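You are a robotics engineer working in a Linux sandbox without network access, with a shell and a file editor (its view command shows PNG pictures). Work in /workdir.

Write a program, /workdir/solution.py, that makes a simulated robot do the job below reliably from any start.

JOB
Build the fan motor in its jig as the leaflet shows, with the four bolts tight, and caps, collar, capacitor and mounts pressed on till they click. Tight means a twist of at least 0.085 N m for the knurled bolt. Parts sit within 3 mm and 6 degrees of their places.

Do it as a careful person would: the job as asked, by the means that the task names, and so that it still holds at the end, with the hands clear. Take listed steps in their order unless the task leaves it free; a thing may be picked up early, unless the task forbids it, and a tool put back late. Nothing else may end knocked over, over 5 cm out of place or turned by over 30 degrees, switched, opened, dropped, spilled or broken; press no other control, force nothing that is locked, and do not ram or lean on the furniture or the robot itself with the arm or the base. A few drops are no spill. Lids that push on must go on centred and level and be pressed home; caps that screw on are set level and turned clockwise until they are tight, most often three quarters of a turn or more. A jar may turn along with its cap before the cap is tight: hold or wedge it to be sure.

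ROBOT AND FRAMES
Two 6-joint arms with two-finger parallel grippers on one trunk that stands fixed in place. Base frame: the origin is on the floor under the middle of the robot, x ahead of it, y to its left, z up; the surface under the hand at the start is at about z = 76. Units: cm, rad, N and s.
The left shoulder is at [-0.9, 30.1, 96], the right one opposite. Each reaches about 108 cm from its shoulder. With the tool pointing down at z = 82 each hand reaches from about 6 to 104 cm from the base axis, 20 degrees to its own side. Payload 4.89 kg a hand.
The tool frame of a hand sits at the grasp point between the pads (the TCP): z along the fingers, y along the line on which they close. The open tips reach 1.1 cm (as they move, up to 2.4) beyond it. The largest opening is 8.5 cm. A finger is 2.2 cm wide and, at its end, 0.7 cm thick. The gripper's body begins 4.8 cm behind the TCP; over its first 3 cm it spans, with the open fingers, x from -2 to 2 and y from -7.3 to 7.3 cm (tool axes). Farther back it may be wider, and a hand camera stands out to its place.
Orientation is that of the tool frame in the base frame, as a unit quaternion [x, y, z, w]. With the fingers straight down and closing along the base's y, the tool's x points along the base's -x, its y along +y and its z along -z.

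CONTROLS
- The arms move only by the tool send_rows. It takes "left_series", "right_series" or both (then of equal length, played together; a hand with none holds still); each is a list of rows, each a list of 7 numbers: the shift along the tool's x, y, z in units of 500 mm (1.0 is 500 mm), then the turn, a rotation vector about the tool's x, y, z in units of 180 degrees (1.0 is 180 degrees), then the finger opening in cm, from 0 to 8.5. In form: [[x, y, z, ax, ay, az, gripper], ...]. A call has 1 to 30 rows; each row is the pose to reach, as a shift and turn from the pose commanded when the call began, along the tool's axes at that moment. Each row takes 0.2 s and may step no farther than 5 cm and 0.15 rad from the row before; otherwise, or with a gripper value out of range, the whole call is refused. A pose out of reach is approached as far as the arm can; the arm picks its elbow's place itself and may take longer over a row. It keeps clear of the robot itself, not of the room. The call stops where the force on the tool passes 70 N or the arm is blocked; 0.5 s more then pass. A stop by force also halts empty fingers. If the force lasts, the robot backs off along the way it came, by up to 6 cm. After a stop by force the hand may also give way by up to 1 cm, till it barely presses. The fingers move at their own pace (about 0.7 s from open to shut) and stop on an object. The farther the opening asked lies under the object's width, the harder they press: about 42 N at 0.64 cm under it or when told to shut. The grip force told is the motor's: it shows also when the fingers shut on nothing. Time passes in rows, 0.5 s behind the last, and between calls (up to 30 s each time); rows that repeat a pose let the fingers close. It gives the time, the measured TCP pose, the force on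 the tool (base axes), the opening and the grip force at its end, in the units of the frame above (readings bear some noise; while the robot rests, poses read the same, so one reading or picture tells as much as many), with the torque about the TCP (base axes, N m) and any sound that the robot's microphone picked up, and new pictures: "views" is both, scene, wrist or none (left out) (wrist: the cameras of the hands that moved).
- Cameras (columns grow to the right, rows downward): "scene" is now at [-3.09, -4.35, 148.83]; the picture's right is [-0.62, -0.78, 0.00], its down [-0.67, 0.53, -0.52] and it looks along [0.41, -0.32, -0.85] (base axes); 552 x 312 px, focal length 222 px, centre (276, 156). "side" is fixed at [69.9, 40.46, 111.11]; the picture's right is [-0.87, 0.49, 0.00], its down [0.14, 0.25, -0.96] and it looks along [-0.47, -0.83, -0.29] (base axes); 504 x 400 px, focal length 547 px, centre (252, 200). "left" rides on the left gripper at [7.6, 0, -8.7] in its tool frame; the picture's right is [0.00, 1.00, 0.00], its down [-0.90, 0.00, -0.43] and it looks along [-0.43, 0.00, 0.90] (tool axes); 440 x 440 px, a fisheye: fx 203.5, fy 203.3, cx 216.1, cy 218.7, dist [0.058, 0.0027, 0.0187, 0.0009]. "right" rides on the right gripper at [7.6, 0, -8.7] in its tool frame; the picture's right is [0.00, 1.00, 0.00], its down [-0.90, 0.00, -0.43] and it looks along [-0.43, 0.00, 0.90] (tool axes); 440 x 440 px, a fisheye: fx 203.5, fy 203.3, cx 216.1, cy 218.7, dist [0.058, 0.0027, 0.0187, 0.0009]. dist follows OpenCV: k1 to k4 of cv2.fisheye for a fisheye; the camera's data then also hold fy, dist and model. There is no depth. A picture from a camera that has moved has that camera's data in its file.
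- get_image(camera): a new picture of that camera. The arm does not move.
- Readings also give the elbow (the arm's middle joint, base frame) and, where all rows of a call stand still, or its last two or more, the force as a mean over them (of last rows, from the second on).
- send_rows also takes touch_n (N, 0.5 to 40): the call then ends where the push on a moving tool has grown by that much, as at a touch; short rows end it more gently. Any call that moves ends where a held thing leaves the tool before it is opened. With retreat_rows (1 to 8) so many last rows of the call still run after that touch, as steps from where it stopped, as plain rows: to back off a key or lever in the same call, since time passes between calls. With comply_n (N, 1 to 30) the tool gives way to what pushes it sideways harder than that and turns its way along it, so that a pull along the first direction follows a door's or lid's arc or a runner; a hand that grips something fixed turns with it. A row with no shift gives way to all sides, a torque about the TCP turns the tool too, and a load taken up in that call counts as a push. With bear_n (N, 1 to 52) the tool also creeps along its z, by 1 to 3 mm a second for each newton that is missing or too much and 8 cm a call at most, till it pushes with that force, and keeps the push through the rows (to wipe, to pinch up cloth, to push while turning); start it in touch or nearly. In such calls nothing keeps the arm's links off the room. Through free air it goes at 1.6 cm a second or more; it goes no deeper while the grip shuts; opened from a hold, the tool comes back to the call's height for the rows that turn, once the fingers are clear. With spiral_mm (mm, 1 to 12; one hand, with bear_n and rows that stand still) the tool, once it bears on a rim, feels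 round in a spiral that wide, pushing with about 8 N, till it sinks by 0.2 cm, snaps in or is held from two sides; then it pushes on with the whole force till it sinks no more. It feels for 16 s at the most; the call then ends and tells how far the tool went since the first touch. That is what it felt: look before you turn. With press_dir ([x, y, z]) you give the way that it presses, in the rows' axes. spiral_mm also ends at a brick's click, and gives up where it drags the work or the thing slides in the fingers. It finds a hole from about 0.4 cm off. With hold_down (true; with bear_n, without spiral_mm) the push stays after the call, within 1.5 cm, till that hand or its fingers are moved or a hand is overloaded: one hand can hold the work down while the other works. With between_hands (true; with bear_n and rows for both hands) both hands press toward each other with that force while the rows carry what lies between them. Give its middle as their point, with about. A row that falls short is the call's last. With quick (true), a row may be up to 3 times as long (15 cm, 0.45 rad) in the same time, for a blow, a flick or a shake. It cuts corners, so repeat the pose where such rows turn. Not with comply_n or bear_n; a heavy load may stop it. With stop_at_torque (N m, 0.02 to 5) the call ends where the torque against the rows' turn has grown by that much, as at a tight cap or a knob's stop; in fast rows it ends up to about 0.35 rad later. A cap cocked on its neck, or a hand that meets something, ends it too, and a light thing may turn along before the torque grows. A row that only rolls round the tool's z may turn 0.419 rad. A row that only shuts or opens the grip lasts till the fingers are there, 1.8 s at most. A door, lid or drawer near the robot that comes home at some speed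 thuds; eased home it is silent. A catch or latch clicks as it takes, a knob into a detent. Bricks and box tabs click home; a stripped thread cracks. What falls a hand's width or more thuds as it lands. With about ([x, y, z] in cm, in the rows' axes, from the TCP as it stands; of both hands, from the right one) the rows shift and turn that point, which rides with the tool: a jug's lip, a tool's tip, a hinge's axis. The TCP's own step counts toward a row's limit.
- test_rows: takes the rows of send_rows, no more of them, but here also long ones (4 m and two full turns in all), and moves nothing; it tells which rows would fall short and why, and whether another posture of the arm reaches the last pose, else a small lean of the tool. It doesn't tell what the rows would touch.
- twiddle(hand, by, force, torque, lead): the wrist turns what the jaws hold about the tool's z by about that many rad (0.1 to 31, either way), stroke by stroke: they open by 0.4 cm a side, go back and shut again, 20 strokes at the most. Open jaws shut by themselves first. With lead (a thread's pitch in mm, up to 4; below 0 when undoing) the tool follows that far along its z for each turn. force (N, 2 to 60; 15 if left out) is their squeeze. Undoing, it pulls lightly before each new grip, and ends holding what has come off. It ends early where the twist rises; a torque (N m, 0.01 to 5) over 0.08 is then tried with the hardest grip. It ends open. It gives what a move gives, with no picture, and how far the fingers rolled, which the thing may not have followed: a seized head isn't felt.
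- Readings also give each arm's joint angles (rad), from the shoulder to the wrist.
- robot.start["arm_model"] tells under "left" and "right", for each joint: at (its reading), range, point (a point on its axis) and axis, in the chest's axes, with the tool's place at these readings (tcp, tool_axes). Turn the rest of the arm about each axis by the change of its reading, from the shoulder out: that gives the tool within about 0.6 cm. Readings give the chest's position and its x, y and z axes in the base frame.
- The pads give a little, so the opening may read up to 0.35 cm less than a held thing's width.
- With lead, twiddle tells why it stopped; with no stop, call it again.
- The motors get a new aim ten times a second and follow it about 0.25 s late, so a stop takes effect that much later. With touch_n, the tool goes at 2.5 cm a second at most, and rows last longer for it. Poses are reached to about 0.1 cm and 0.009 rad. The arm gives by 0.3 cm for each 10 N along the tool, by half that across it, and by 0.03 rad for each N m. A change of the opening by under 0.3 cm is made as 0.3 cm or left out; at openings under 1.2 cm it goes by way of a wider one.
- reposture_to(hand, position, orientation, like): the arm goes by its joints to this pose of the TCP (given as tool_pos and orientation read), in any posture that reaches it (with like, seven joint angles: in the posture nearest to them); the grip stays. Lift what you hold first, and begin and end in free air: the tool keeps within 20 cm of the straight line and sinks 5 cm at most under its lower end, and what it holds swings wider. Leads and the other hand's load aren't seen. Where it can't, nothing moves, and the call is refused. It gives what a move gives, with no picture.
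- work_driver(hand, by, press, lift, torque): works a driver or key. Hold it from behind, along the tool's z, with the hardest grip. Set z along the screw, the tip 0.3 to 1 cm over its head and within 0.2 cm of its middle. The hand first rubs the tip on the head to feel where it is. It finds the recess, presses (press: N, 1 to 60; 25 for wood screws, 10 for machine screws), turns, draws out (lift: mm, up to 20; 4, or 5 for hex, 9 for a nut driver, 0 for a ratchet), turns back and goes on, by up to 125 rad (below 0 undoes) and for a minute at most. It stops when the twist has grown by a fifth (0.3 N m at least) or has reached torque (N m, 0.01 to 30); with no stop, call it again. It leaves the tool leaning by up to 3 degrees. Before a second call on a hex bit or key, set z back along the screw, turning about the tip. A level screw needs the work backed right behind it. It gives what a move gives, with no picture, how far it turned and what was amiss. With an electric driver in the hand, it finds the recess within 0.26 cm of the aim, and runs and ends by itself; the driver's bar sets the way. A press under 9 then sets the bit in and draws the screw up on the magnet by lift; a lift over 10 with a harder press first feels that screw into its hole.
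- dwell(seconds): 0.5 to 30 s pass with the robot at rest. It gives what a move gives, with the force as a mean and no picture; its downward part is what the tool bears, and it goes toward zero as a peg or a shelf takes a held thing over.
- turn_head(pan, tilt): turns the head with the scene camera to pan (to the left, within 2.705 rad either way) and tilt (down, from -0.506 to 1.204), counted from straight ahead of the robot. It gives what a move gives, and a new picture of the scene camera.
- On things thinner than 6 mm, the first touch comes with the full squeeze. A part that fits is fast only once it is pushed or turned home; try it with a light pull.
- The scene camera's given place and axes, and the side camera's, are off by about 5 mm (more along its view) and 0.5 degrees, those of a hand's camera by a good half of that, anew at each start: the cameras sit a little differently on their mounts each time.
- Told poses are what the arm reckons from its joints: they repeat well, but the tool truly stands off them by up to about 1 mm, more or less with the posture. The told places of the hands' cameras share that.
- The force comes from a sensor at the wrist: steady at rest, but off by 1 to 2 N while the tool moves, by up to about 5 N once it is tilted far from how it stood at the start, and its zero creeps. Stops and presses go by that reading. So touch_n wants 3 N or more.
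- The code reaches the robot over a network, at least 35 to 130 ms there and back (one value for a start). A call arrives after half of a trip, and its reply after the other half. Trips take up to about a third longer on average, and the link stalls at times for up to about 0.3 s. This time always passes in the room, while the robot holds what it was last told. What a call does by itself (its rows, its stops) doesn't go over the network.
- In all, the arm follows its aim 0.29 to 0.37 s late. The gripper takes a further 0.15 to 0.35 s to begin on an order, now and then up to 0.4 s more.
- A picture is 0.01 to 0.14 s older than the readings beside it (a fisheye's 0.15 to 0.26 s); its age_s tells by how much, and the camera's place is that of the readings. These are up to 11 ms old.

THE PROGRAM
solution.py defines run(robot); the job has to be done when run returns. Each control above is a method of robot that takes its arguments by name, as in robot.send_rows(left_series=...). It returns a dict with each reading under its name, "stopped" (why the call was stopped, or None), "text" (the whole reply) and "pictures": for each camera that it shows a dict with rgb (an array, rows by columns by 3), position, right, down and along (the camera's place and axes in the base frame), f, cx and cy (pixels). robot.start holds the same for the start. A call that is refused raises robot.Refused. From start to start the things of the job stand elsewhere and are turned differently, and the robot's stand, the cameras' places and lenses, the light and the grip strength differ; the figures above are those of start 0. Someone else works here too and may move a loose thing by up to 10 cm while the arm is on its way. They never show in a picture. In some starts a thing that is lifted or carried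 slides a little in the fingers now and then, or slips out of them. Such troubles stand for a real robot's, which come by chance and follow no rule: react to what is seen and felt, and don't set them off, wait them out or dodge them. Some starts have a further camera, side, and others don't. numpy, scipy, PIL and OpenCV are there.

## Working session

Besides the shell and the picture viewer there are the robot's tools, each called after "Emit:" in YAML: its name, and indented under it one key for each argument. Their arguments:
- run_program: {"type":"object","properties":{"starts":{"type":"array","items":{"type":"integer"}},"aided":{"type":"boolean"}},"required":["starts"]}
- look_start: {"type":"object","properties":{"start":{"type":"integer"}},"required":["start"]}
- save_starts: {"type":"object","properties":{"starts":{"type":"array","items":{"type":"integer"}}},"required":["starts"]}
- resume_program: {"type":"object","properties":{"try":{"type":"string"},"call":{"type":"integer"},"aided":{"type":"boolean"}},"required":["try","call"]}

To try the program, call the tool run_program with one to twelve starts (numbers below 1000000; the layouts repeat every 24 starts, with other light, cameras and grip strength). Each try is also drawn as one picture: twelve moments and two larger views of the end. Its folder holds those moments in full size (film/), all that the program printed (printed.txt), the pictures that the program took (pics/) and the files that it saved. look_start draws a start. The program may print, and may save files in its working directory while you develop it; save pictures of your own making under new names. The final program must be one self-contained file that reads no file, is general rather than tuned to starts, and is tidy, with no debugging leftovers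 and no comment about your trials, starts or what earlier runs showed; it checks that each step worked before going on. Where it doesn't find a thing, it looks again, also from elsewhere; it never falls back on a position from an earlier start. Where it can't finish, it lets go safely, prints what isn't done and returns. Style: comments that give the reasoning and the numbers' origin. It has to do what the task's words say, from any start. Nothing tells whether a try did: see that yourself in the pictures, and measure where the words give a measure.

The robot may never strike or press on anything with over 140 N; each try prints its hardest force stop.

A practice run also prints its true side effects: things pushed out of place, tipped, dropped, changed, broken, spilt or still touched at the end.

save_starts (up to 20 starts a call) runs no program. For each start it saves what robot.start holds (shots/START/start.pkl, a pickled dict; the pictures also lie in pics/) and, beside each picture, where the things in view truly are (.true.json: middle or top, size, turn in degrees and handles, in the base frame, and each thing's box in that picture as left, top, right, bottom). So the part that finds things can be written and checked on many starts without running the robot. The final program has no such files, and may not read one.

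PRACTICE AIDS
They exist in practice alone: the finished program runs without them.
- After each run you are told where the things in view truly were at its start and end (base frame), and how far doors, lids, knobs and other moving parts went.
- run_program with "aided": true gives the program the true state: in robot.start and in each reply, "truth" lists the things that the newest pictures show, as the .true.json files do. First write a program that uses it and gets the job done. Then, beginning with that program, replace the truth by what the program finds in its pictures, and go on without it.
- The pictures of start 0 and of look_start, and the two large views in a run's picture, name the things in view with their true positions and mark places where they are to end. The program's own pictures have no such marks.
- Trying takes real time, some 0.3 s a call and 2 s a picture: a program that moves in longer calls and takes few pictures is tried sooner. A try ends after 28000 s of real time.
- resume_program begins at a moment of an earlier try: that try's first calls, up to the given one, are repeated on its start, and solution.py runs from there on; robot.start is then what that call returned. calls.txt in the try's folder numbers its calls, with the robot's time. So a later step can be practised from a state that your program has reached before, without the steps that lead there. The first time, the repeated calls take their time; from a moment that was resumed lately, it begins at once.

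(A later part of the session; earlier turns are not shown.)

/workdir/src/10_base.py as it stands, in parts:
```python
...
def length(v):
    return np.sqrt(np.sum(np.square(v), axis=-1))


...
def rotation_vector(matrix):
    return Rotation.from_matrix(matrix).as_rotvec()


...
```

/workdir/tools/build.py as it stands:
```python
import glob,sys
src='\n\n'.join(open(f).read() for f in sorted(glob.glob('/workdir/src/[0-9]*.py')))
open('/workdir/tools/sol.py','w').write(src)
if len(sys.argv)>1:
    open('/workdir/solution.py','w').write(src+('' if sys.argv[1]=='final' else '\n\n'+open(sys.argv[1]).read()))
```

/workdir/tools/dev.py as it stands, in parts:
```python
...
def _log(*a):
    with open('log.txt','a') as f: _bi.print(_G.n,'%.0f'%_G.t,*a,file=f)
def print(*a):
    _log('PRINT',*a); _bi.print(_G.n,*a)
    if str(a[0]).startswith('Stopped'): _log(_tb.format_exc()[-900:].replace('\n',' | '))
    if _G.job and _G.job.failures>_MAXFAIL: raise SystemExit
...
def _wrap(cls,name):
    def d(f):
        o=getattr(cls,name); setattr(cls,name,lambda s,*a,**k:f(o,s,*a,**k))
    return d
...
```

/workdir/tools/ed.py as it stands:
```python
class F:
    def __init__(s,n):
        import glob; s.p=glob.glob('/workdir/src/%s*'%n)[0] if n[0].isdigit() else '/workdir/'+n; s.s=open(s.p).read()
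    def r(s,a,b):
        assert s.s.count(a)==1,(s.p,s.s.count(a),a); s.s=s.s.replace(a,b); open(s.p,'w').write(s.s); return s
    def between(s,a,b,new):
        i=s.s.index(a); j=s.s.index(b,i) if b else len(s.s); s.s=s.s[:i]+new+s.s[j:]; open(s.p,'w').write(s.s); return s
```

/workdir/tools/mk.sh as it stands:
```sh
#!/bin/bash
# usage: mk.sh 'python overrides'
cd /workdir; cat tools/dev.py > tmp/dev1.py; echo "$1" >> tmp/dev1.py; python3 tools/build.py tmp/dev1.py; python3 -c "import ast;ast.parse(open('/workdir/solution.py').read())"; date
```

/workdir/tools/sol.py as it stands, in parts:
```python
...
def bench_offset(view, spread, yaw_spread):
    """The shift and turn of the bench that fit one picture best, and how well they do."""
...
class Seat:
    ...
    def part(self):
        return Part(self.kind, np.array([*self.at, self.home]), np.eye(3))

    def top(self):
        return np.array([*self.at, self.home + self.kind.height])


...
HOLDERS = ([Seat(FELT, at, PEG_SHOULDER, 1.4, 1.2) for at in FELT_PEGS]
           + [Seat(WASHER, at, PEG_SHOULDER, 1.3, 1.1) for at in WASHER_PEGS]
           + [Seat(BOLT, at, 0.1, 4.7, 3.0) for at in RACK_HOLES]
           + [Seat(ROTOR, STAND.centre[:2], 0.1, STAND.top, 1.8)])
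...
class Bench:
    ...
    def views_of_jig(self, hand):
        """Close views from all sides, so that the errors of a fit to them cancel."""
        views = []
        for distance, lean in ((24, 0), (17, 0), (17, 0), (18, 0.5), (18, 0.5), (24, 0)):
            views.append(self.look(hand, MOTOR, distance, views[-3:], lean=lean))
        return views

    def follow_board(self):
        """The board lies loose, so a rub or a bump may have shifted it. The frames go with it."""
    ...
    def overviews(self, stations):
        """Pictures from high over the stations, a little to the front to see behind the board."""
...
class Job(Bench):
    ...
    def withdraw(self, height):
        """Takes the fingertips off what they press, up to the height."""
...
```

```bash
cd /workdir && tools/S 9 "039_start199" . 190 | cut -c1-190 | grep -v STOCK
```

```text
== 039_start199
255 542  exam bolt [  0.8  -25.52   3.15] T0 s1.16 
255 542  pick right c0.1 L0/0 op1.0 held [0.   0.   4.77] to [-2.45 -2.45  3.6 ] T0
262 554    w 1.33 28.6 miss [-0.01  0.    0.02]
265 560    touch True foot [-2.62 -2.46  8.2 ] [-0.14  0.57  0.8 ] 1.33
266 562    bear (10, 0) [-2.62 -2.46 12.95] [-0.54  0.55  9.26] 1.33
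268 565    touch True foot [-2.63 -2.48  8.19] [-0.21  0.64  1.6 ] 1.33
269 582     send_rows {'bear_n': 10, 'spiral_mm': 3} the right tool went since the first touch: [0.14, 0.0, -0.37]
269 582    bear (10, 3) [-2.48 -2.53 12.58] [-0.16  0.84  7.64] 1.33
271 584    touch True foot [-2.5  -2.61  7.83] [0.35 1.06 0.8 ] 1.33
272 602     send_rows {'bear_n': 10, 'spiral_mm': 4} the right tool went since the first touch: [-0.17, 0.25, -0.34]
272 602    bear (10, 4) [-2.38 -2.39 12.24] [-0.65  1.25  7.59] 1.33
274 604    touch True foot [-2.41 -2.43  7.47] [-0.64  0.35  1.4 ] 1.33
275 621     send_rows {'bear_n': 10, 'spiral_mm': 4} the right tool went since the first touch: [-0.25, -0.35, -0.27]
275 621    bear (10, 4) [-2.76 -2.54 11.96] [0.14 0.9  7.69] 1.33
277 623    touch True foot [-2.82 -2.37  7.21] [-0.07 -0.21  1.  ] 1.33
282 633    touch True foot [  0.63 -25.51   3.69] [ 0.21 -0.07  1.1 ] 1.33
283 636    bear (10, 0) [  0.66 -25.51   8.44] [-0.74  0.33  8.57] 1.33
285 638    touch True foot [  0.66 -25.53   3.68] [-0.57 -0.42  1.1 ] 1.33
286 655     send_rows {'bear_n': 10, 'spiral_mm': 3} the right tool went since the first touch: [-0.05, 0.21, -0.3]
286 655    bear (10, 3) [  0.78 -25.34   8.12] [-0.3   0.82  7.53] 1.29
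288 658    touch True foot [  0.79 -25.32   3.36] [-0.07 -0.35  0.6 ] 1.29
289 675     send_rows {'bear_n': 10, 'spiral_mm': 4} the right tool went since the first touch: [-0.31, 0.08, -0.36]
289 675    bear (10, 4) [  0.63 -25.08   7.78] [0.33 0.88 7.36] 1.33
291 677    touch True foot [  0.66 -25.07   3.01] [-0.35  0.21  0.4 ] 1.29
292 694     send_rows {'bear_n': 10, 'spiral_mm': 4} the right tool went since the first touch: [-0.23, 0.34, -0.43]
292 694    bear (10, 4) [  0.74 -24.67   7.36] [0.87 0.2  7.41] 1.29
294 697    touch True foot [  0.8  -24.64   2.59] [ 0.85 -0.    0.6 ] 1.29
295 698 PRINT Not set aside there: the bolt does not go down to its place.
299 707    touch True foot [  0.1  -15.04  -2.13] [0.28 0.42 1.3 ] 1.29
301 710 PRINT Trying again: the bolt does not go down to its place.
322 746  exam bolt [  1.33 -13.77   0.68] T90 s1.04 
322 746  pick right c0.3 L0/0 op1.0 held [-4.98  0.   -0.45] to [-16.62 -20.63   0.68] T90
328 772    w 1.33 29.1 miss [0.   0.   0.04]
331 779    touch False foot [-16.62 -20.63   0.69] [-0.49  1.2   2.6 ] 1.33
340 794  exam bolt [-15.02 -17.94   0.68] T90 s1.04 
340 794  pick right c4.3 L45/45 op1.0 held [3.45 0.   3.75] to [-2.45 -2.45  3.6 ] T0
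346 807    w 1.33 29.2 miss [-0.02  0.    0.  ]
347 812     send_rows {'touch_n': 8} heard: thud stopped in row 3 (right hand): the held thing left the tool; the commanded pose is now the measured one
348 813 PRINT Trying again: stopped in row 3 (right hand): the held thing left the tool; the commanded pose is now the measured one.
369 847  exam bolt [-15.   -17.88   0.68] T90 s1.03 
369 847  pick right c4.9 L45/45 op1.0 held [3.45 0.   3.85] to [-2.45 -2.45  3.6 ] T0
375 860    w 1.33 32.4 miss [-0.01  0.    0.05]
376 865     send_rows {'touch_n': 8} stopped in row 3 (right hand): the held thing left the tool; the commanded pose is now the measured one
377 866 PRINT Trying again: stopped in row 3 (right hand): the held thing left the tool; the commanded pose is now the measured one.
398 899  exam bolt [-17.21 -14.08   0.29] T66 s1.03 
398 899  pick right c2.9 L52/15 op1.0 held [0.69 0.   4.81] to [  0.75 -25.5    0.1 ] T0
404 913    w 1.25 24.2 miss [ 0.03  0.   -0.03]
406 919     send_rows {} heard: thud stopped in row 6 (right hand): the held thing left the tool; the commanded pose is now the measured one
407 920 PRINT Trying again: stopped in row 6 (right hand): the held thing left the tool; the commanded pose is now the measured one.
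426 949  exam REFUTED bolt [-12.69 -14.19   0.68] T90 s1.10
426 949 PRINT Trying again: the bolt is no longer where it was seen.
446 981  exam bolt [ -7.72 -20.89   0.68] T90 s1.06 
446 981  pick right c1.6 L0/0 op1.0 held [ 2.92  0.   -0.3 ] to [  5.4  -15.     0.68] T90
452 996    w 0.31 32.5 miss [-0.02  0.    0.02]
454 1001     send_rows {} stopped in row 14 (right hand): the held thing left the tool; the commanded pose is now the measured one
455 1002 PRINT Trying again: stopped in row 14 (right hand): the held thing left the tool; the commanded pose is now the measured one.
476 1039  exam bolt [ -0.3  -16.74   0.68] T90 s1.09 
476 1039  pick right c0.5 L0/0 op1.0 held [ 5.58  0.   -0.45] to [  2.05 -20.35   0.68] T90
483 1063    w 1.33 33.6 miss [0.02 0.   0.05]
484 1065     send_rows {'touch_n': 8} stopped in row 5 (right hand): the held thing left the tool; the commanded pose is now the measured one
485 1066 PRINT Trying again: stopped in row 5 (right hand): the held thing left the tool; the commanded pose is now the measured one.
506 1104  exam bolt [ -0.55 -16.01   0.68] T90 s1.06 
506 1104  pick right c1.1 L0/0 op1.0 held [-5.57  0.   -0.3 ] to [  4.68 -12.33   0.68] T90
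512 1121    w 1.33 33.3 miss [-0.05  0.   -0.01]
515 1127    touch False foot [  4.66 -12.29   0.67] [-0.28  0.57  0.4 ] 1.33
524 1144  exam bolt [  1.92 -13.9    0.68] T90 s1.05 
524 1144  pick right c4.8 L53/38 op1.0 held [2.89 0.   4.24] to [-2.45 -2.45  3.6 ] T0
530 1158    w 1.33 29.8 miss [0.02 0.   0.02]
533 1176    touch True foot [-2.46 -2.42  4.06] [0.57 2.97 1.9 ] 1.33
560 1258    tight 0.135
562 1262    touch True tips [-2.41 -2.43  9.67] [-0.63  1.34  1.4 ] 0.0
```

```bash
cd /workdir && cat > tmp/e2.py <<'E'
from ed import F
f=F('70')
f.between('    def follow_board(','    def overviews(','''    def follow_board(self):
        """The board lies loose, so a rub or a bump may have shifted it. The frames go with it."""
        main, gauge = self.hands[0], copy.copy(self.hands[0])
        # A part may be on its way into the motor, so the hand keeps over all that there can be.
        unsure, self.unsure, self.jolted = self.unsure, True, False
        views = self.views_of_jig(main)
        self.unsure = unsure
        offset = np.median([bench_offset(view, 1.5, 0.04)[0] for view in views], 0)
        sound = adjust(gauge, views, [offset] * len(views), [*range(6), 8],
                       self.fitted + [seat.part() for seat in HOLDERS + self.steps[:1]])
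        shift, spin = gauge.origin - main.origin, gauge.axes @ main.axes.T
        if sound and length(shift) > 0.08:   # a fit with the jig covered is off by half that
            print(f'The board has shifted by {length(shift):.1f} cm.')
            for hand in self.hands:
                hand.origin, hand.axes = hand.origin + shift, spin @ hand.axes

''')
f=F('80')
f.r('''        self.withdraw(top[2] + 3)
        self.unsure = True
''','''        self.withdraw(top[2] + 3)
        self.unsure = self.jolted = True
''')
f.r("for attempt in range(20):","for attempt in range(32):")
f.r("if self.failures > 8 or","if self.failures > 14 or")
d=F('tools/dev.py')
d.r('''@_wrap(Bench,'examine')''','''_adj=adjust
def adjust(h,v,o,fixed=(),covering=()):
    o0,a0=h.origin,h.axes; r=_adj(h,v,o,fixed,covering)
    if covering: _log('REFIT',r,((h.origin-o0)@a0).round(3).tolist(),'%.4f'%rotation_vector(h.axes@a0.T)[2])
    return r
@_wrap(Bench,'examine')''')
E
./py tmp/e2.py && python3 tools/build.py && tools/mk.sh '_MAXFAIL=99; _INHAND=False; _RESUME=("039_start172",135,99)'
```

```text
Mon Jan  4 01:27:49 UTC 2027
```

Emit:
resume_program:
  try: "039_start172"
  call: 135

```text
start 172: the program ran to its end; ended at 1400 s after 427 calls; force stops 0; side effects: none; picture: runs/040_start172/film.png
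truly, at the start (base frame, cm): sleeve bearing middle [64.8, 1.3, 77.9], turned 86.0 degrees; felt ring middle [57.6, 21.6, 78.3], turned -45.0 degrees; stator middle [65.5, 38.3, 78.9], turned -37.0 degrees; rotor middle [51.8, 41.9, 82.3], turned -57.0 degrees; nylon spacer middle [40.0, 23.9, 76.5], turned -45.0 degrees; fibre washer middle [60.1, 14.1, 78.1], turned -45.0 degrees; front bracket middle [88.6, 10.5, 78.7], turned -74.0 degrees; sleeve bearing middle [60.7, 29.5, 77.9], turned 42.0 degrees; felt ring middle [53.4, 25.8, 78.3], turned -45.0 degrees; black bearing cap middle [55.9, 31.3, 77.7], turned 125.0 degrees; knurled bolt middle [84.7, -5.1, 80.3], turned -45.0 degrees; knurled bolt middle [87.9, -1.9, 80.3], turned -45.0 degrees; knurled bolt middle [91.0, 1.2, 80.3], turned -45.0 degrees; knurled bolt middle [94.2, 4.4, 80.3], turned -45.0 degrees; brass bearing cap middle [65.5, 11.7, 77.7], turned 100.0 degrees; shaft collar middle [64.4, 25.4, 77.6], turned 94.0 degrees
truly, at the end (base frame, cm): sleeve bearing middle [72.2, 19.0, 86.1], turned 137.0 degrees; felt ring middle [72.2, 19.0, 80.1], turned -57.0 degrees; stator middle [72.2, 19.0, 82.4], turned -45.0 degrees; rotor middle [72.2, 19.0, 83.9], turned -60.0 degrees; nylon spacer middle [72.2, 19.1, 84.2], turned -45.0 degrees; fibre washer middle [72.2, 19.1, 84.8], turned -45.0 degrees; front bracket middle [72.2, 19.0, 84.4], turned 45.0 degrees; sleeve bearing middle [72.2, 19.0, 79.9], turned 42.0 degrees; felt ring middle [72.2, 19.0, 86.3], turned -73.0 degrees; black bearing cap middle [72.2, 19.0, 80.3], turned 125.0 degrees; knurled bolt middle [75.6, 19.1, 83.8], turned -150.0 degrees; knurled bolt middle [72.1, 22.5, 83.8], turned 40.0 degrees; knurled bolt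 middle [72.2, 15.6, 83.8], turned 92.0 degrees; knurled bolt middle [68.7, 19.0, 83.8], turned -15.0 degrees; brass bearing cap middle [72.2, 19.0, 86.5], turned 146.0 degrees; shaft collar middle [72.2, 19.0, 87.5], turned 111.0 degrees
172 The board has shifted by 0.4 cm.
562 The fan motor is built.
```

```bash
cd /workdir; grep -E "REFIT|tight|PRINT|heard|END" runs/040_start172/log.txt | cut -c1-150; sed -n '/^15[0-9]/,/^180/p' runs/040_start172/log.txt | head -12 | cut -c1-150
```

```text
172 375 REFIT True [0.002, 0.391, -0.0] 0.0148
172 375 PRINT The board has shifted by 0.4 cm.
287 694    tight 0.170
325 808    tight 0.155
363 922    tight 0.155
401 1032    tight 0.170
441 1123     send_rows {'bear_n': 30, 'comply_n': 1} heard: snap
467 1176     send_rows {'bear_n': 30, 'comply_n': 1} heard: snap
510 1286     send_rows {'bear_n': 20, 'comply_n': 1} heard: snap
533 1338     send_rows {'bear_n': 30, 'comply_n': 1} heard: snap
558 1390     send_rows {'bear_n': 30, 'comply_n': 1} heard: snap
562 1400 PRINT The fan motor is built.
562 1400 END real 3772 cpu 36
150 324    touch True foot [-0.1   0.07  3.4 ] [ 0.14 -0.57 -1.6 ] 0.76
151 327    bear (10, 0) [-0.09  0.06 13.16] [0.58 0.89 7.16] 0.76
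153 329    touch True foot [-0.11  0.06  3.4 ] [1.06 0.07 0.7 ] 0.76
154 340     send_rows {'bear_n': 10, 'spiral_mm': 3} the left tool went since the first touch: [-0.19, 0.21, -3.03] stopped in row 8 (left hand): it s
154 340    bear (10, 3) [-0.03  0.33 10.11] [0.67 0.53 4.83] 0.76
156 342    touch False foot [-0.12  0.32  0.35] [0.5  0.64 0.3 ] 0.76
172 375 REFIT True [0.002, 0.391, -0.0] 0.0148
172 375 PRINT The board has shifted by 0.4 cm.
174 380    touch True tips [-0.01 -0.04 13.08] [ 0.91 -0.51  0.4 ] 0.0
175 381 STEP 5 nylon spacer real 740 cpu 5
179 389  exam nylon spacer [-19.36  26.53  -0.7 ] T0 s1.31 
179 389  pick left c0.8 L0/0 op1.0 held [-0.85  0.    0.5 ] to [0.  0.  6.5] T0
```

View /workdir/runs/040_start172/film.png

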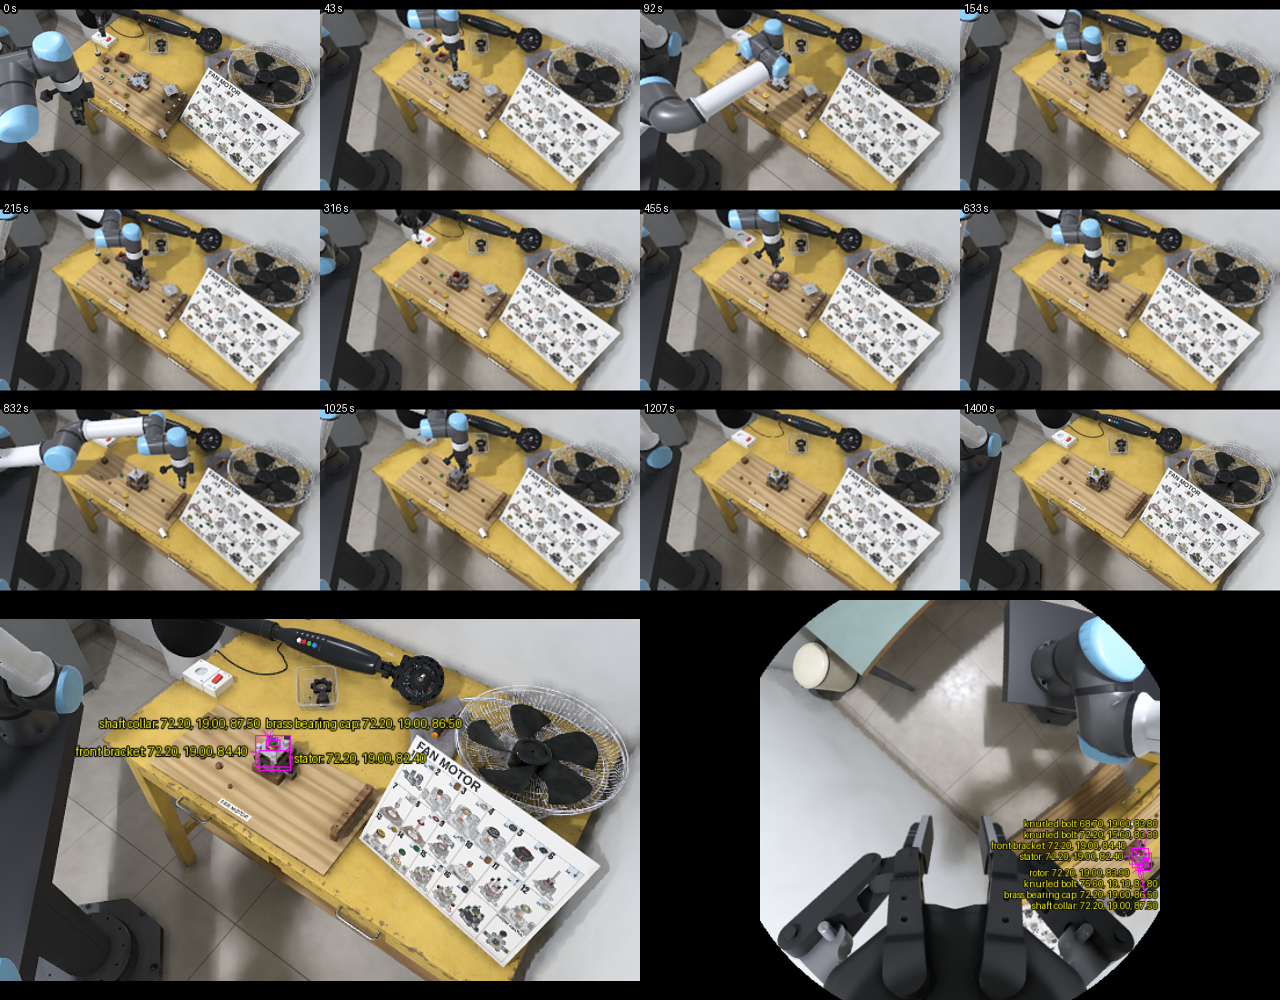

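```bash
cd /workdir && tools/mk.sh '_MAXFAIL=99; _INHAND=False'
```

```text
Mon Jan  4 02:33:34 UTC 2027
```

Emit:
run_program:
  starts: [218,220,221,222,224,225,226,229,231,234,237,238]

```text
start 218: the program ran to its end; ended at 1550 s after 657 calls; force stops 0; side effects: none; picture: runs/041_start218/film.png
truly, at the start (base frame, cm): sleeve bearing middle [81.4, 0.4, 77.9], turned 129.0 degrees; felt ring middle [61.2, 11.0, 78.3], turned -45.0 degrees; stator middle [68.9, 21.8, 78.9], turned 126.0 degrees; rotor middle [67.9, 30.8, 82.3], turned -133.0 degrees; nylon spacer middle [49.9, 14.0, 77.7], turned -76.0 degrees; fibre washer middle [63.6, 3.5, 78.1], turned -45.0 degrees; front bracket middle [94.9, 0.8, 78.4], turned 25.0 degrees; sleeve bearing middle [63.6, 15.8, 77.9], turned 19.0 degrees; felt ring middle [56.9, 15.2, 78.3], turned -45.0 degrees; black bearing cap middle [69.6, -1.0, 77.7], turned 85.0 degrees; knurled bolt middle [88.2, -15.7, 80.3], turned -45.0 degrees; knurled bolt middle [91.4, -12.6, 80.3], turned -45.0 degrees; knurled bolt middle [94.6, -9.4, 80.3], turned -45.0 degrees; knurled bolt middle [97.8, -6.2, 80.3], turned -45.0 degrees; brass bearing cap middle [68.2, 11.4, 77.7], turned 17.0 degrees; shaft collar middle [77.9, -19.1, 77.6], turned 22.0 degrees
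truly, at the end (base frame, cm): sleeve bearing middle [76.1, 8.1, 79.9], turned 143.0 degrees; felt ring middle [76.1, 8.1, 80.1], turned -60.0 degrees; stator middle [76.1, 8.1, 82.4], turned 135.0 degrees; rotor middle [76.1, 8.1, 83.9], turned -132.0 degrees; nylon spacer middle [76.0, 8.1, 84.2], turned -76.0 degrees; fibre washer middle [76.0, 8.1, 84.8], turned -59.0 degrees; front bracket middle [76.1, 8.1, 84.4], turned 45.0 degrees; sleeve bearing middle [76.1, 8.1, 86.1], turned 20.0 degrees; felt ring middle [76.1, 8.1, 86.3], turned -71.0 degrees; black bearing cap middle [76.0, 8.2, 80.3], turned 147.0 degrees; knurled bolt middle [79.5, 8.1, 83.8], turned -42.0 degrees; knurled bolt middle [76.0, 11.6, 83.8], turned -91.0 degrees; knurled bolt middle [76.0, 4.7, 83.8], turned 21.0 degrees; knurled bolt middle [72.6, 8.2, 83.8], turned -49.0 degrees; brass bearing cap middle [76.1, 8.1, 86.5], turned -102.0 degrees; shaft collar middle [76.1, 8.1, 87.5], turned 81.0 degrees
102 Trying again: the fingers shut to 2.32 cm on the black cap.
106 Trying again: the black cap is no longer where it was seen.
657 The fan motor is built.

start 220: the program ran to its end; ended at 1320 s after 538 calls; force stops 0; side effects: none; picture: runs/041_start220/film.png
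truly, at the start (base frame, cm): sleeve bearing middle [64.8, 1.3, 77.9], turned 86.0 degrees; felt ring middle [57.6, 21.6, 78.3], turned -45.0 degrees; stator middle [65.5, 38.3, 78.9], turned -37.0 degrees; rotor middle [51.8, 41.9, 82.3], turned -57.0 degrees; nylon spacer middle [40.0, 23.9, 76.5], turned -45.0 degrees; fibre washer middle [60.1, 14.1, 78.1], turned -45.0 degrees; front bracket middle [88.6, 10.5, 78.7], turned -74.0 degrees; sleeve bearing middle [60.7, 29.5, 77.9], turned 42.0 degrees; felt ring middle [53.4, 25.8, 78.3], turned -45.0 degrees; black bearing cap middle [55.9, 31.3, 77.7], turned 125.0 degrees; knurled bolt middle [84.7, -5.1, 80.3], turned -45.0 degrees; knurled bolt middle [87.9, -1.9, 80.3], turned -45.0 degrees; knurled bolt middle [91.0, 1.2, 80.3], turned -45.0 degrees; knurled bolt middle [94.2, 4.4, 80.3], turned -45.0 degrees; brass bearing cap middle [65.5, 11.7, 77.7], turned 100.0 degrees; shaft collar middle [64.4, 25.4, 77.6], turned 94.0 degrees
truly, at the end (base frame, cm): sleeve bearing middle [72.6, 18.7, 86.1], turned 113.0 degrees; felt ring middle [72.5, 18.8, 80.1], turned -16.0 degrees; stator middle [72.5, 18.8, 82.4], turned -45.0 degrees; rotor middle [72.6, 18.7, 83.9], turned -58.0 degrees; nylon spacer middle [72.5, 18.7, 84.2], turned -60.0 degrees; fibre washer middle [72.5, 18.7, 84.8], turned -31.0 degrees; front bracket middle [72.5, 18.7, 84.4], turned 45.0 degrees; sleeve bearing middle [72.5, 18.7, 79.9], turned 11.0 degrees; felt ring middle [72.6, 18.7, 86.3], turned -74.0 degrees; black bearing cap middle [72.5, 18.7, 80.3], turned 124.0 degrees; knurled bolt middle [76.0, 18.7, 83.8], turned -167.0 degrees; knurled bolt middle [72.5, 22.2, 83.8], turned 39.0 degrees; knurled bolt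 middle [72.5, 15.3, 83.8], turned -89.0 degrees; knurled bolt middle [69.1, 18.8, 83.8], turned -2.0 degrees; brass bearing cap middle [72.5, 18.7, 86.5], turned 86.0 degrees; shaft collar middle [72.6, 18.7, 87.5], turned 139.0 degrees
538 The fan motor is built.

start 221: the program ran to its end; ended at 1728 s after 736 calls; force stops 0; side effects: none; picture: runs/041_start221/film.png
truly, at the start (base frame, cm): sleeve bearing middle [65.1, 8.1, 77.9], turned 77.0 degrees; felt ring middle [57.6, 14.5, 78.3], turned -45.0 degrees; stator middle [67.4, 24.1, 78.9], turned 150.0 degrees; rotor middle [62.0, 34.3, 83.5], turned 179.0 degrees; nylon spacer middle [54.1, 10.3, 77.7], turned 154.0 degrees; fibre washer middle [60.1, 7.1, 78.1], turned -45.0 degrees; front bracket middle [87.8, 6.7, 78.7], turned -67.0 degrees; sleeve bearing middle [47.0, 9.7, 76.7], turned 83.0 degrees; felt ring middle [53.4, 18.7, 78.3], turned -45.0 degrees; black bearing cap middle [44.9, 19.4, 77.7], turned -45.0 degrees; knurled bolt middle [84.7, -12.2, 80.3], turned -45.0 degrees; knurled bolt middle [87.9, -9.0, 80.3], turned -45.0 degrees; knurled bolt middle [91.0, -5.8, 80.3], turned -45.0 degrees; knurled bolt middle [94.2, -2.7, 80.3], turned -45.0 degrees; brass bearing cap middle [74.6, -2.9, 77.7], turned 104.0 degrees; shaft collar middle [60.0, -3.7, 77.1], turned 134.0 degrees
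truly, at the end (base frame, cm): sleeve bearing middle [72.5, 11.7, 79.9], turned 77.0 degrees; felt ring middle [72.4, 11.6, 80.1], turned -32.0 degrees; stator middle [72.4, 11.6, 82.4], turned 135.0 degrees; rotor middle [72.5, 11.7, 83.9], turned 133.0 degrees; fibre washer middle [72.5, 11.7, 84.8], turned -30.0 degrees; front bracket middle [72.5, 11.7, 84.4], turned -135.0 degrees; sleeve bearing middle [72.5, 11.7, 86.1], turned 4.0 degrees; black bearing cap middle [72.4, 11.7, 80.3], turned -90.0 degrees; knurled bolt middle [75.9, 11.7, 83.8], turned -59.0 degrees; knurled bolt middle [72.4, 15.1, 83.8], turned -101.0 degrees; knurled bolt middle [72.4, 8.2, 83.8], turned 37.0 degrees; knurled bolt middle [69.0, 11.7, 83.8], turned -39.0 degrees; brass bearing cap middle [72.5, 11.7, 86.5], turned 74.0 degrees; shaft collar middle [72.5, 11.7, 87.5], turned 91.0 degrees; round capacitor middle [76.5, 15.8, 81.4], turned 168.0 degrees; rubber mount middle [76.3, 7.9, 79.9], turned -93.0 degrees
250 Trying again: stopped in row 4 (left hand): the held thing left the tool; the commanded pose is now the measured one.
277 Trying again: stopped in row 4 (left hand): the held thing left the tool; the commanded pose is now the measured one.
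694 Trying again: the rubber mount is no longer where it was seen.
736 The fan motor is built.

start 222: the program ran to its end; ended at 1559 s after 675 calls; force stops 0; side effects: none; picture: runs/041_start222/film.png
truly, at the start (base frame, cm): sleeve bearing middle [52.3, -8.0, 77.9], turned -7.0 degrees; felt ring middle [57.6, 0.4, 78.3], turned -45.0 degrees; stator middle [67.3, 8.4, 78.9], turned 131.0 degrees; rotor middle [58.7, 18.7, 83.5], turned 73.0 degrees; nylon spacer middle [44.0, -1.8, 76.7], turned 134.0 degrees; fibre washer middle [60.1, -7.0, 78.1], turned -45.0 degrees; front bracket middle [85.1, -6.4, 78.7], turned -116.0 degrees; sleeve bearing middle [75.0, -13.5, 77.9], turned 172.0 degrees; felt ring middle [53.4, 4.6, 78.3], turned -45.0 degrees; black bearing cap middle [41.3, 8.1, 77.5], turned -103.0 degrees; knurled bolt middle [84.7, -26.3, 80.3], turned -45.0 degrees; knurled bolt middle [87.9, -23.1, 80.3], turned -45.0 degrees; knurled bolt middle [91.0, -19.9, 80.3], turned -45.0 degrees; knurled bolt middle [94.2, -16.8, 80.3], turned -45.0 degrees; brass bearing cap middle [79.2, -32.5, 77.7], turned 149.0 degrees; shaft collar middle [60.8, -18.5, 77.1], turned -45.0 degrees
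truly, at the end (base frame, cm): sleeve bearing middle [72.5, -2.5, 86.1], turned -51.0 degrees; felt ring middle [72.5, -2.4, 80.1], turned -55.0 degrees; stator middle [72.5, -2.4, 82.4], turned 134.0 degrees; rotor middle [72.5, -2.4, 83.9], turned 72.0 degrees; nylon spacer middle [72.6, -2.4, 84.2], turned -100.0 degrees; fibre washer middle [72.5, -2.5, 84.8], turned -45.0 degrees; front bracket middle [72.5, -2.4, 84.4], turned -46.0 degrees; sleeve bearing middle [72.5, -2.4, 79.9], turned -174.0 degrees; felt ring middle [72.5, -2.5, 86.3], turned -78.0 degrees; black bearing cap middle [72.5, -2.4, 80.3], turned 144.0 degrees; knurled bolt middle [75.9, -2.4, 83.8], turned -5.0 degrees; knurled bolt middle [72.5, 1.1, 83.8], turned -18.0 degrees; knurled bolt middle [72.5, -5.9, 83.8], turned -89.0 degrees; knurled bolt middle [69.0, -2.4, 83.8], turned 98.0 degrees; brass bearing cap middle [72.5, -2.4, 86.5], turned -166.0 degrees; shaft collar middle [72.5, -2.4, 87.5], turned -129.0 degrees
537 Trying again: the fingers met something on their way to the capacitor.
549 Trying again: the fingers met something on their way to the capacitor.
562 Trying again: the fingers met something on their way to the capacitor.
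675 The fan motor is built.

start 224: the program ran to its end; ended at 1302 s after 568 calls; force stops 0; side effects: none; picture: runs/041_start224/film.png
truly, at the start (base frame, cm): sleeve bearing middle [79.7, -17.3, 77.9], turned -53.0 degrees; felt ring middle [64.7, 0.4, 78.3], turned -45.0 degrees; stator middle [72.8, 16.6, 78.9], turned -150.0 degrees; rotor middle [56.0, 23.2, 82.3], turned -54.0 degrees; nylon spacer middle [69.6, 2.9, 77.7], turned -137.0 degrees; fibre washer middle [67.2, -7.0, 78.1], turned -45.0 degrees; front bracket middle [96.7, -10.6, 78.7], turned -45.0 degrees; sleeve bearing middle [70.2, -14.2, 77.9], turned 4.0 degrees; felt ring middle [60.5, 4.6, 78.3], turned -45.0 degrees; black bearing cap middle [67.9, 10.4, 77.7], turned 22.0 degrees; knurled bolt middle [91.8, -26.3, 80.3], turned -45.0 degrees; knurled bolt middle [94.9, -23.1, 80.3], turned -45.0 degrees; knurled bolt middle [98.1, -19.9, 80.3], turned -45.0 degrees; knurled bolt middle [101.3, -16.8, 80.3], turned -45.0 degrees; brass bearing cap middle [84.8, -13.6, 77.7], turned -90.0 degrees; shaft collar middle [73.0, -19.6, 77.6], turned 97.0 degrees
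truly, at the end (base frame, cm): sleeve bearing middle [79.6, -2.4, 79.9], turned -23.0 degrees; felt ring middle [79.5, -2.4, 80.1], turned -68.0 degrees; stator middle [79.5, -2.4, 82.4], turned -135.0 degrees; rotor middle [79.6, -2.4, 83.9], turned -54.0 degrees; nylon spacer middle [79.6, -2.4, 84.2], turned -151.0 degrees; fibre washer middle [79.6, -2.4, 84.8], turned -44.0 degrees; front bracket middle [79.6, -2.4, 84.4], turned -45.0 degrees; sleeve bearing middle [79.6, -2.4, 86.1], turned 16.0 degrees; felt ring middle [79.5, -2.4, 86.3], turned -86.0 degrees; black bearing cap middle [79.5, -2.4, 80.3], turned 52.0 degrees; knurled bolt middle [83.0, -2.5, 83.8], turned -107.0 degrees; knurled bolt middle [79.5, 1.0, 83.8], turned -82.0 degrees; knurled bolt middle [79.5, -5.9, 83.8], turned 16.0 degrees; knurled bolt middle [76.1, -2.4, 83.8], turned -50.0 degrees; brass bearing cap middle [79.6, -2.4, 86.5], turned -90.0 degrees; shaft collar middle [79.6, -2.4, 87.5], turned 112.0 degrees
568 The fan motor is built.

start 225: the program ran to its end; ended at 1636 s after 661 calls; force stops 0; side effects: none; picture: runs/041_start225/film.png
truly, at the start (base frame, cm): sleeve bearing middle [47.0, 9.7, 76.7], turned 135.0 degrees; felt ring middle [61.2, 11.0, 78.3], turned -45.0 degrees; stator middle [55.3, 34.7, 77.7], turned 167.0 degrees; rotor middle [66.7, 19.5, 83.5], turned 159.0 degrees; nylon spacer middle [64.5, -8.7, 76.7], turned -45.0 degrees; fibre washer middle [63.6, 3.6, 78.1], turned -45.0 degrees; front bracket middle [93.3, 1.3, 78.7], turned 92.0 degrees; sleeve bearing middle [66.7, 5.1, 77.9], turned -58.0 degrees; felt ring middle [56.9, 15.2, 78.3], turned -45.0 degrees; black bearing cap middle [68.7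, 10.2, 77.7], turned -112.0 degrees; knurled bolt middle [88.2, -15.7, 80.3], turned -45.0 degrees; knurled bolt middle [91.4, -12.5, 80.3], turned -45.0 degrees; knurled bolt middle [94.6, -9.3, 80.3], turned -45.0 degrees; knurled bolt middle [97.8, -6.1, 80.3], turned -45.0 degrees; brass bearing cap middle [57.8, 5.8, 77.7], turned 15.0 degrees; shaft collar middle [74.4, -14.1, 77.6], turned 129.0 degrees
truly, at the end (base frame, cm): sleeve bearing middle [75.8, 8.1, 86.1], turned 163.0 degrees; felt ring middle [75.8, 8.1, 80.1], turned -12.0 degrees; stator middle [75.8, 8.2, 82.4], turned 135.0 degrees; rotor middle [75.8, 8.1, 83.9], turned 157.0 degrees; nylon spacer middle [75.9, 8.1, 84.2], turned -56.0 degrees; fibre washer middle [75.9, 8.1, 84.8], turned -62.0 degrees; front bracket middle [75.8, 8.2, 84.4], turned 135.0 degrees; sleeve bearing middle [75.8, 8.2, 79.9], turned -72.0 degrees; felt ring middle [75.8, 8.1, 86.3], turned -80.0 degrees; black bearing cap middle [75.8, 8.2, 80.3], turned -54.0 degrees; knurled bolt middle [79.2, 8.2, 83.8], turned -35.0 degrees; knurled bolt middle [75.8, 11.6, 83.8], turned -91.0 degrees; knurled bolt middle [75.8, 4.7, 83.8], turned 19.0 degrees; knurled bolt middle [72.3, 8.2, 83.8], turned -78.0 degrees; brass bearing cap middle [75.8, 8.2, 86.5], turned 60.0 degrees; shaft collar middle [75.8, 8.1, 87.5], turned 101.0 degrees
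154 The board has shifted by 0.2 cm.
245 Trying again: stopped in row 3 (left hand): the held thing left the tool; the commanded pose is now the measured one.
296 The board has shifted by 0.1 cm.
661 The fan motor is built.

start 226: the program ran to its end; ended at 1556 s after 641 calls; force stops 0; side effects: none; picture: runs/041_start226/film.png
truly, at the start (base frame, cm): sleeve bearing middle [72.7, -0.7, 77.9], turned -83.0 degrees; felt ring middle [64.7, 14.5, 78.3], turned -45.0 degrees; stator middle [75.8, 26.9, 78.9], turned 135.0 degrees; rotor middle [63.9, 32.9, 83.5], turned -128.0 degrees; nylon spacer middle [45.5, 20.0, 76.5], turned 109.0 degrees; fibre washer middle [67.2, 7.1, 78.1], turned -45.0 degrees; front bracket middle [96.9, 2.5, 78.7], turned 92.0 degrees; sleeve bearing middle [76.4, -4.2, 77.9], turned 90.0 degrees; felt ring middle [60.5, 18.7, 78.3], turned -45.0 degrees; black bearing cap middle [70.3, 4.8, 77.7], turned 135.0 degrees; knurled bolt middle [91.7, -12.2, 80.3], turned -45.0 degrees; knurled bolt middle [94.9, -9.0, 80.3], turned -45.0 degrees; knurled bolt middle [98.1, -5.8, 80.3], turned -45.0 degrees; knurled bolt middle [101.3, -2.7, 80.3], turned -45.0 degrees; brass bearing cap middle [77.4, 5.1, 77.7], turned 42.0 degrees; shaft collar middle [84.4, -15.6, 77.6], turned 84.0 degrees
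truly, at the end (base frame, cm): stator middle [79.5, 11.6, 82.4], turned 135.0 degrees; rotor middle [79.5, 11.6, 83.9], turned -175.0 degrees; front bracket middle [79.5, 11.6, 84.4], turned -135.0 degrees; felt ring middle [79.5, 11.6, 86.3], turned -69.0 degrees; black bearing cap middle [79.5, 11.7, 80.3], turned 180.0 degrees; knurled bolt middle [83.0, 11.7, 83.8], turned -25.0 degrees; knurled bolt middle [79.5, 15.1, 83.8], turned 24.0 degrees; knurled bolt middle [79.5, 8.2, 83.8], turned 67.0 degrees; knurled bolt middle [76.0, 11.7, 83.8], turned -63.0 degrees; brass bearing cap middle [79.5, 11.6, 86.5], turned -138.0 degrees; shaft collar middle [79.5, 11.6, 87.5], turned 82.0 degrees; round capacitor middle [83.6, 15.8, 81.4], turned 35.0 degrees; rubber mount middle [83.3, 7.8, 79.9], turned 136.0 degrees; rubber mount middle [75.7, 15.5, 79.9], turned 145.0 degrees
274 Trying again: the sleeve bearing is loose or too high (3.34 cm).
290 Trying again: the sleeve bearing is loose or too high (1.99 cm).
641 The fan motor is built.

start 229: the program ran to its end; ended at 1611 s after 672 calls; force stops 0; side effects: none; picture: runs/041_start229/film.png
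truly, at the start (base frame, cm): sleeve bearing middle [61.6, 26.1, 77.9], turned 139.0 degrees; felt ring middle [64.7, 14.5, 78.3], turned -45.0 degrees; stator middle [59.7, 36.1, 78.3], turned 7.0 degrees; rotor middle [67.9, 30.5, 83.5], turned 132.0 degrees; nylon spacer middle [52.3, 13.2, 77.7], turned 88.0 degrees; fibre washer middle [67.2, 7.1, 78.1], turned -45.0 degrees; front bracket middle [71.4, 22.9, 78.7], turned 12.0 degrees; sleeve bearing middle [61.9, 1.4, 76.7], turned 116.0 degrees; felt ring middle [60.5, 18.7, 78.3], turned -45.0 degrees; black bearing cap middle [45.3, 20.6, 77.1], turned 70.0 degrees; knurled bolt middle [91.7, -12.2, 80.3], turned -45.0 degrees; knurled bolt middle [94.9, -9.0, 80.3], turned -45.0 degrees; knurled bolt middle [98.1, -5.8, 80.3], turned -45.0 degrees; knurled bolt middle [101.3, -2.7, 80.3], turned -45.0 degrees; brass bearing cap middle [72.1, 12.9, 77.7], turned -45.0 degrees; shaft collar middle [68.4, 1.4, 77.6], turned 98.0 degrees
truly, at the end (base frame, cm): sleeve bearing middle [79.5, 11.6, 86.1], turned 154.0 degrees; felt ring middle [79.6, 11.7, 80.1], turned -72.0 degrees; stator middle [79.6, 11.7, 82.4], turned -45.0 degrees; rotor middle [79.6, 11.6, 83.9], turned 132.0 degrees; nylon spacer middle [79.6, 11.6, 84.2], turned 43.0 degrees; fibre washer middle [79.6, 11.6, 84.8], turned -31.0 degrees; front bracket middle [79.5, 11.6, 84.4], turned -46.0 degrees; sleeve bearing middle [79.6, 11.7, 79.9], turned 86.0 degrees; felt ring middle [79.5, 11.6, 86.3], turned -71.0 degrees; black bearing cap middle [79.5, 11.7, 80.3], turned 73.0 degrees; knurled bolt middle [83.0, 11.7, 83.8], turned -35.0 degrees; knurled bolt middle [79.5, 15.1, 83.8], turned 15.0 degrees; knurled bolt middle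 [79.5, 8.2, 83.8], turned 56.0 degrees; knurled bolt middle [76.1, 11.7, 83.8], turned -73.0 degrees; brass bearing cap middle [79.5, 11.6, 86.5], turned 180.0 degrees; shaft collar middle [79.6, 11.6, 87.5], turned 112.0 degrees
63 Trying again: stopped in row 7 (left hand): the held thing left the tool; the commanded pose is now the measured one.
672 The fan motor is built.

start 231: the program ran to its end; ended at 1474 s after 636 calls; force stops 0; side effects: none; picture: runs/041_start231/film.png
truly, at the start (base frame, cm): sleeve bearing middle [76.6, -7.4, 77.9], turned -76.0 degrees; felt ring middle [54.1, 18.0, 78.3], turned -45.0 degrees; stator middle [63.8, 31.8, 78.9], turned -166.0 degrees; rotor middle [47.0, 39.0, 82.3], turned 65.0 degrees; nylon spacer middle [60.9, 0.9, 77.7], turned 71.0 degrees; fibre washer middle [56.6, 10.6, 78.1], turned -45.0 degrees; front bracket middle [86.1, 5.9, 78.7], turned -100.0 degrees; sleeve bearing middle [37.5, 20.8, 77.9], turned -77.0 degrees; felt ring middle [49.9, 22.3, 78.3], turned -45.0 degrees; black bearing cap middle [42.6, 31.8, 77.2], turned -94.0 degrees; knurled bolt middle [81.1, -8.7, 80.3], turned -45.0 degrees; knurled bolt middle [84.3, -5.5, 80.3], turned -45.0 degrees; knurled bolt middle [87.5, -2.3, 80.3], turned -45.0 degrees; knurled bolt middle [90.7, 0.9, 80.3], turned -45.0 degrees; brass bearing cap middle [47.3, 11.0, 77.7], turned -8.0 degrees; shaft collar middle [53.0, 5.3, 77.6], turned -91.0 degrees
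truly, at the end (base frame, cm): sleeve bearing middle [68.9, 15.2, 79.9], turned -151.0 degrees; felt ring middle [68.9, 15.2, 80.1], turned -33.0 degrees; stator middle [68.9, 15.2, 82.4], turned -135.0 degrees; rotor middle [69.0, 15.2, 83.9], turned 65.0 degrees; nylon spacer middle [68.9, 15.2, 84.2], turned 102.0 degrees; fibre washer middle [69.0, 15.1, 84.8], turned -45.0 degrees; front bracket middle [69.0, 15.2, 84.4], turned -135.0 degrees; sleeve bearing middle [69.0, 15.2, 86.2], turned -91.0 degrees; felt ring middle [69.0, 15.2, 86.3], turned -82.0 degrees; black bearing cap middle [68.9, 15.2, 80.3], turned 161.0 degrees; knurled bolt middle [72.4, 15.2, 83.8], turned -78.0 degrees; knurled bolt middle [68.9, 18.7, 83.8], turned -94.0 degrees; knurled bolt middle [68.9, 11.7, 83.8], turned -9.0 degrees; knurled bolt middle [65.5, 15.2, 83.8], turned -45.0 degrees; brass bearing cap middle [69.0, 15.2, 86.5], turned -19.0 degrees; shaft collar middle [69.0, 15.2, 87.5], turned -76.0 degrees
271 Trying again: the sleeve bearing is loose or too high (3.28 cm).
636 The fan motor is built.

start 234: the program ran to its end; ended at 1859 s after 771 calls; force stops 0; side effects: none; picture: runs/041_start234/film.png
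truly, at the start (base frame, cm): sleeve bearing middle [49.7, 13.2, 77.9], turned -115.0 degrees; felt ring middle [50.6, 7.4, 78.3], turned -45.0 degrees; stator middle [53.9, 26.3, 78.9], turned 98.0 degrees; rotor middle [48.2, 32.5, 82.3], turned 76.0 degrees; nylon spacer middle [55.6, 15.2, 77.7], turned 104.0 degrees; fibre washer middle [53.0, 0.0, 78.1], turned -45.0 degrees; front bracket middle [61.9, 18.3, 78.7], turned 114.0 degrees; sleeve bearing middle [53.5, -5.4, 77.9], turned 123.0 degrees; felt ring middle [46.3, 11.7, 78.3], turned -45.0 degrees; black bearing cap middle [38.1, 15.9, 77.7], turned 168.0 degrees; knurled bolt middle [77.6, -19.3, 80.3], turned -45.0 degrees; knurled bolt middle [80.8, -16.1, 80.3], turned -45.0 degrees; knurled bolt middle [84.0, -12.9, 80.3], turned -45.0 degrees; knurled bolt middle [87.2, -9.7, 80.3], turned -45.0 degrees; brass bearing cap middle [67.5, -9.1, 77.7], turned -116.0 degrees; shaft collar middle [61.6, -18.9, 77.1], turned -16.0 degrees
truly, at the end (base frame, cm): sleeve bearing middle [65.6, 4.5, 86.1], turned 162.0 degrees; felt ring middle [65.5, 4.5, 80.1], turned -6.0 degrees; stator middle [65.6, 4.5, 82.4], turned 44.0 degrees; rotor middle [65.6, 4.5, 83.9], turned 0.0 degrees; nylon spacer middle [65.6, 4.5, 84.2], turned 73.0 degrees; fibre washer middle [65.6, 4.6, 84.8], turned -45.0 degrees; front bracket middle [65.6, 4.5, 84.4], turned 45.0 degrees; sleeve bearing middle [65.5, 4.5, 79.9], turned 107.0 degrees; felt ring middle [65.6, 4.5, 86.3], turned -88.0 degrees; black bearing cap middle [65.5, 4.5, 80.3], turned 180.0 degrees; knurled bolt middle [69.0, 4.5, 83.8], turned -111.0 degrees; knurled bolt middle [65.5, 8.0, 83.8], turned 1.0 degrees; knurled bolt middle [65.5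, 1.1, 83.8], turned -76.0 degrees; knurled bolt middle [62.0, 4.6, 83.8], turned -129.0 degrees; brass bearing cap middle [65.6, 4.5, 86.5], turned -146.0 degrees; shaft collar middle [65.6, 4.5, 87.5], turned -65.0 degrees
89 Trying again: stopped in row 2 (right hand): the held thing left the tool; the commanded pose is now the measured one.
117 The right hand cannot look there: no free route
163 Trying again: stopped in row 2 (right hand): the held thing left the tool; the commanded pose is now the measured one.
299 The board has shifted by 0.2 cm.
730 Trying again: stopped in row 13 (right hand): the held thing left the tool; the commanded pose is now the measured one.
771 The fan motor is built.

start 237: the program ran to its end; ended at 1590 s after 662 calls; force stops 0; side effects: none; picture: runs/041_start237/film.png
truly, at the start (base frame, cm): sleeve bearing middle [65.5, 20.2, 77.9], turned -72.0 degrees; felt ring middle [61.2, 18.0, 78.3], turned -45.0 degrees; stator middle [70.0, 26.0, 78.9], turned 44.0 degrees; rotor middle [75.0, 43.9, 77.6], turned 129.0 degrees; nylon spacer middle [53.5, 12.2, 77.7], turned -159.0 degrees; fibre washer middle [63.6, 10.6, 78.1], turned -45.0 degrees; front bracket middle [90.9, 5.9, 78.7], turned -126.0 degrees; sleeve bearing middle [58.5, 28.0, 77.9], turned -89.0 degrees; felt ring middle [56.9, 22.3, 78.3], turned -45.0 degrees; black bearing cap middle [42.6, 23.5, 77.3], turned 49.0 degrees; knurled bolt middle [88.2, -8.7, 80.3], turned -45.0 degrees; knurled bolt middle [91.4, -5.5, 80.3], turned -45.0 degrees; knurled bolt middle [94.6, -2.3, 80.3], turned -45.0 degrees; knurled bolt middle [97.8, 0.9, 80.3], turned -45.0 degrees; brass bearing cap middle [71.3, -3.7, 77.7], turned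 180.0 degrees; shaft collar middle [74.7, -9.0, 77.6], turned -43.0 degrees
truly, at the end (base frame, cm): sleeve bearing middle [76.0, 15.2, 79.9], turned -73.0 degrees; felt ring middle [76.0, 15.2, 80.1], turned -63.0 degrees; stator middle [76.0, 15.2, 82.4], turned 45.0 degrees; rotor middle [76.0, 15.2, 83.9], turned -167.0 degrees; nylon spacer middle [76.0, 15.2, 84.2], turned -159.0 degrees; fibre washer middle [76.0, 15.2, 84.8], turned -30.0 degrees; front bracket middle [76.0, 15.2, 84.4], turned 135.0 degrees; sleeve bearing middle [76.0, 15.2, 86.1], turned -120.0 degrees; felt ring middle [76.0, 15.2, 86.3], turned -74.0 degrees; black bearing cap middle [76.0, 15.2, 80.3], turned 1.0 degrees; knurled bolt middle [79.5, 15.2, 83.8], turned -12.0 degrees; knurled bolt middle [76.0, 18.7, 83.8], turned -51.0 degrees; knurled bolt middle [76.0, 11.8, 83.8], turned -100.0 degrees; knurled bolt middle [72.5, 15.2, 83.8], turned -64.0 degrees; brass bearing cap middle [76.0, 15.2, 86.5], turned 150.0 degrees; shaft collar middle [76.0, 15.2, 87.5], turned -27.0 degrees
142 Trying again: the stator is no longer where it was seen.
662 The fan motor is built.

start 238: the program ran to its end; ended at 1464 s after 580 calls; force stops 0; side effects: none; picture: runs/041_start238/film.png
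truly, at the start (base frame, cm): sleeve bearing middle [66.1, 13.8, 77.9], turned 100.0 degrees; felt ring middle [61.2, 11.0, 78.3], turned -45.0 degrees; stator middle [68.6, 27.3, 78.9], turned 118.0 degrees; rotor middle [60.0, 32.5, 83.5], turned -159.0 degrees; nylon spacer middle [53.5, 28.5, 76.5], turned -49.0 degrees; fibre washer middle [63.6, 3.5, 78.1], turned -45.0 degrees; front bracket middle [88.4, 0.0, 78.7], turned -45.0 degrees; sleeve bearing middle [72.2, -0.2, 77.9], turned -168.0 degrees; felt ring middle [56.9, 15.2, 78.3], turned -45.0 degrees; black bearing cap middle [49.1, 23.2, 77.3], turned -83.0 degrees; knurled bolt middle [88.2, -15.7, 80.3], turned -45.0 degrees; knurled bolt middle [91.4, -12.6, 80.3], turned -45.0 degrees; knurled bolt middle [94.6, -9.4, 80.3], turned -45.0 degrees; knurled bolt middle [97.8, -6.2, 80.3], turned -45.0 degrees; brass bearing cap middle [79.1, -13.7, 77.7], turned 48.0 degrees; shaft collar middle [73.1, -12.4, 77.6], turned 55.0 degrees
truly, at the end (base frame, cm): sleeve bearing middle [76.0, 8.1, 86.1], turned 84.0 degrees; felt ring middle [76.0, 8.1, 80.1], turned -59.0 degrees; stator middle [76.0, 8.1, 82.4], turned 135.0 degrees; rotor middle [76.0, 8.1, 83.9], turned -159.0 degrees; nylon spacer middle [76.0, 8.1, 84.2], turned -19.0 degrees; fibre washer middle [76.1, 8.1, 84.8], turned -30.0 degrees; front bracket middle [76.0, 8.1, 84.4], turned -136.0 degrees; sleeve bearing middle [76.1, 8.1, 79.9], turned -139.0 degrees; felt ring middle [76.0, 8.1, 86.3], turned -71.0 degrees; black bearing cap middle [76.0, 8.1, 80.3], turned -37.0 degrees; knurled bolt middle [79.5, 8.1, 83.8], turned -39.0 degrees; knurled bolt middle [76.1, 11.6, 83.8], turned -94.0 degrees; knurled bolt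 middle [76.0, 4.6, 83.8], turned 19.0 degrees; knurled bolt middle [72.6, 8.1, 83.8], turned -78.0 degrees; brass bearing cap middle [76.0, 8.1, 86.5], turned 18.0 degrees; shaft collar middle [76.0, 8.1, 87.5], turned 86.0 degrees
580 The fan motor is built.
```

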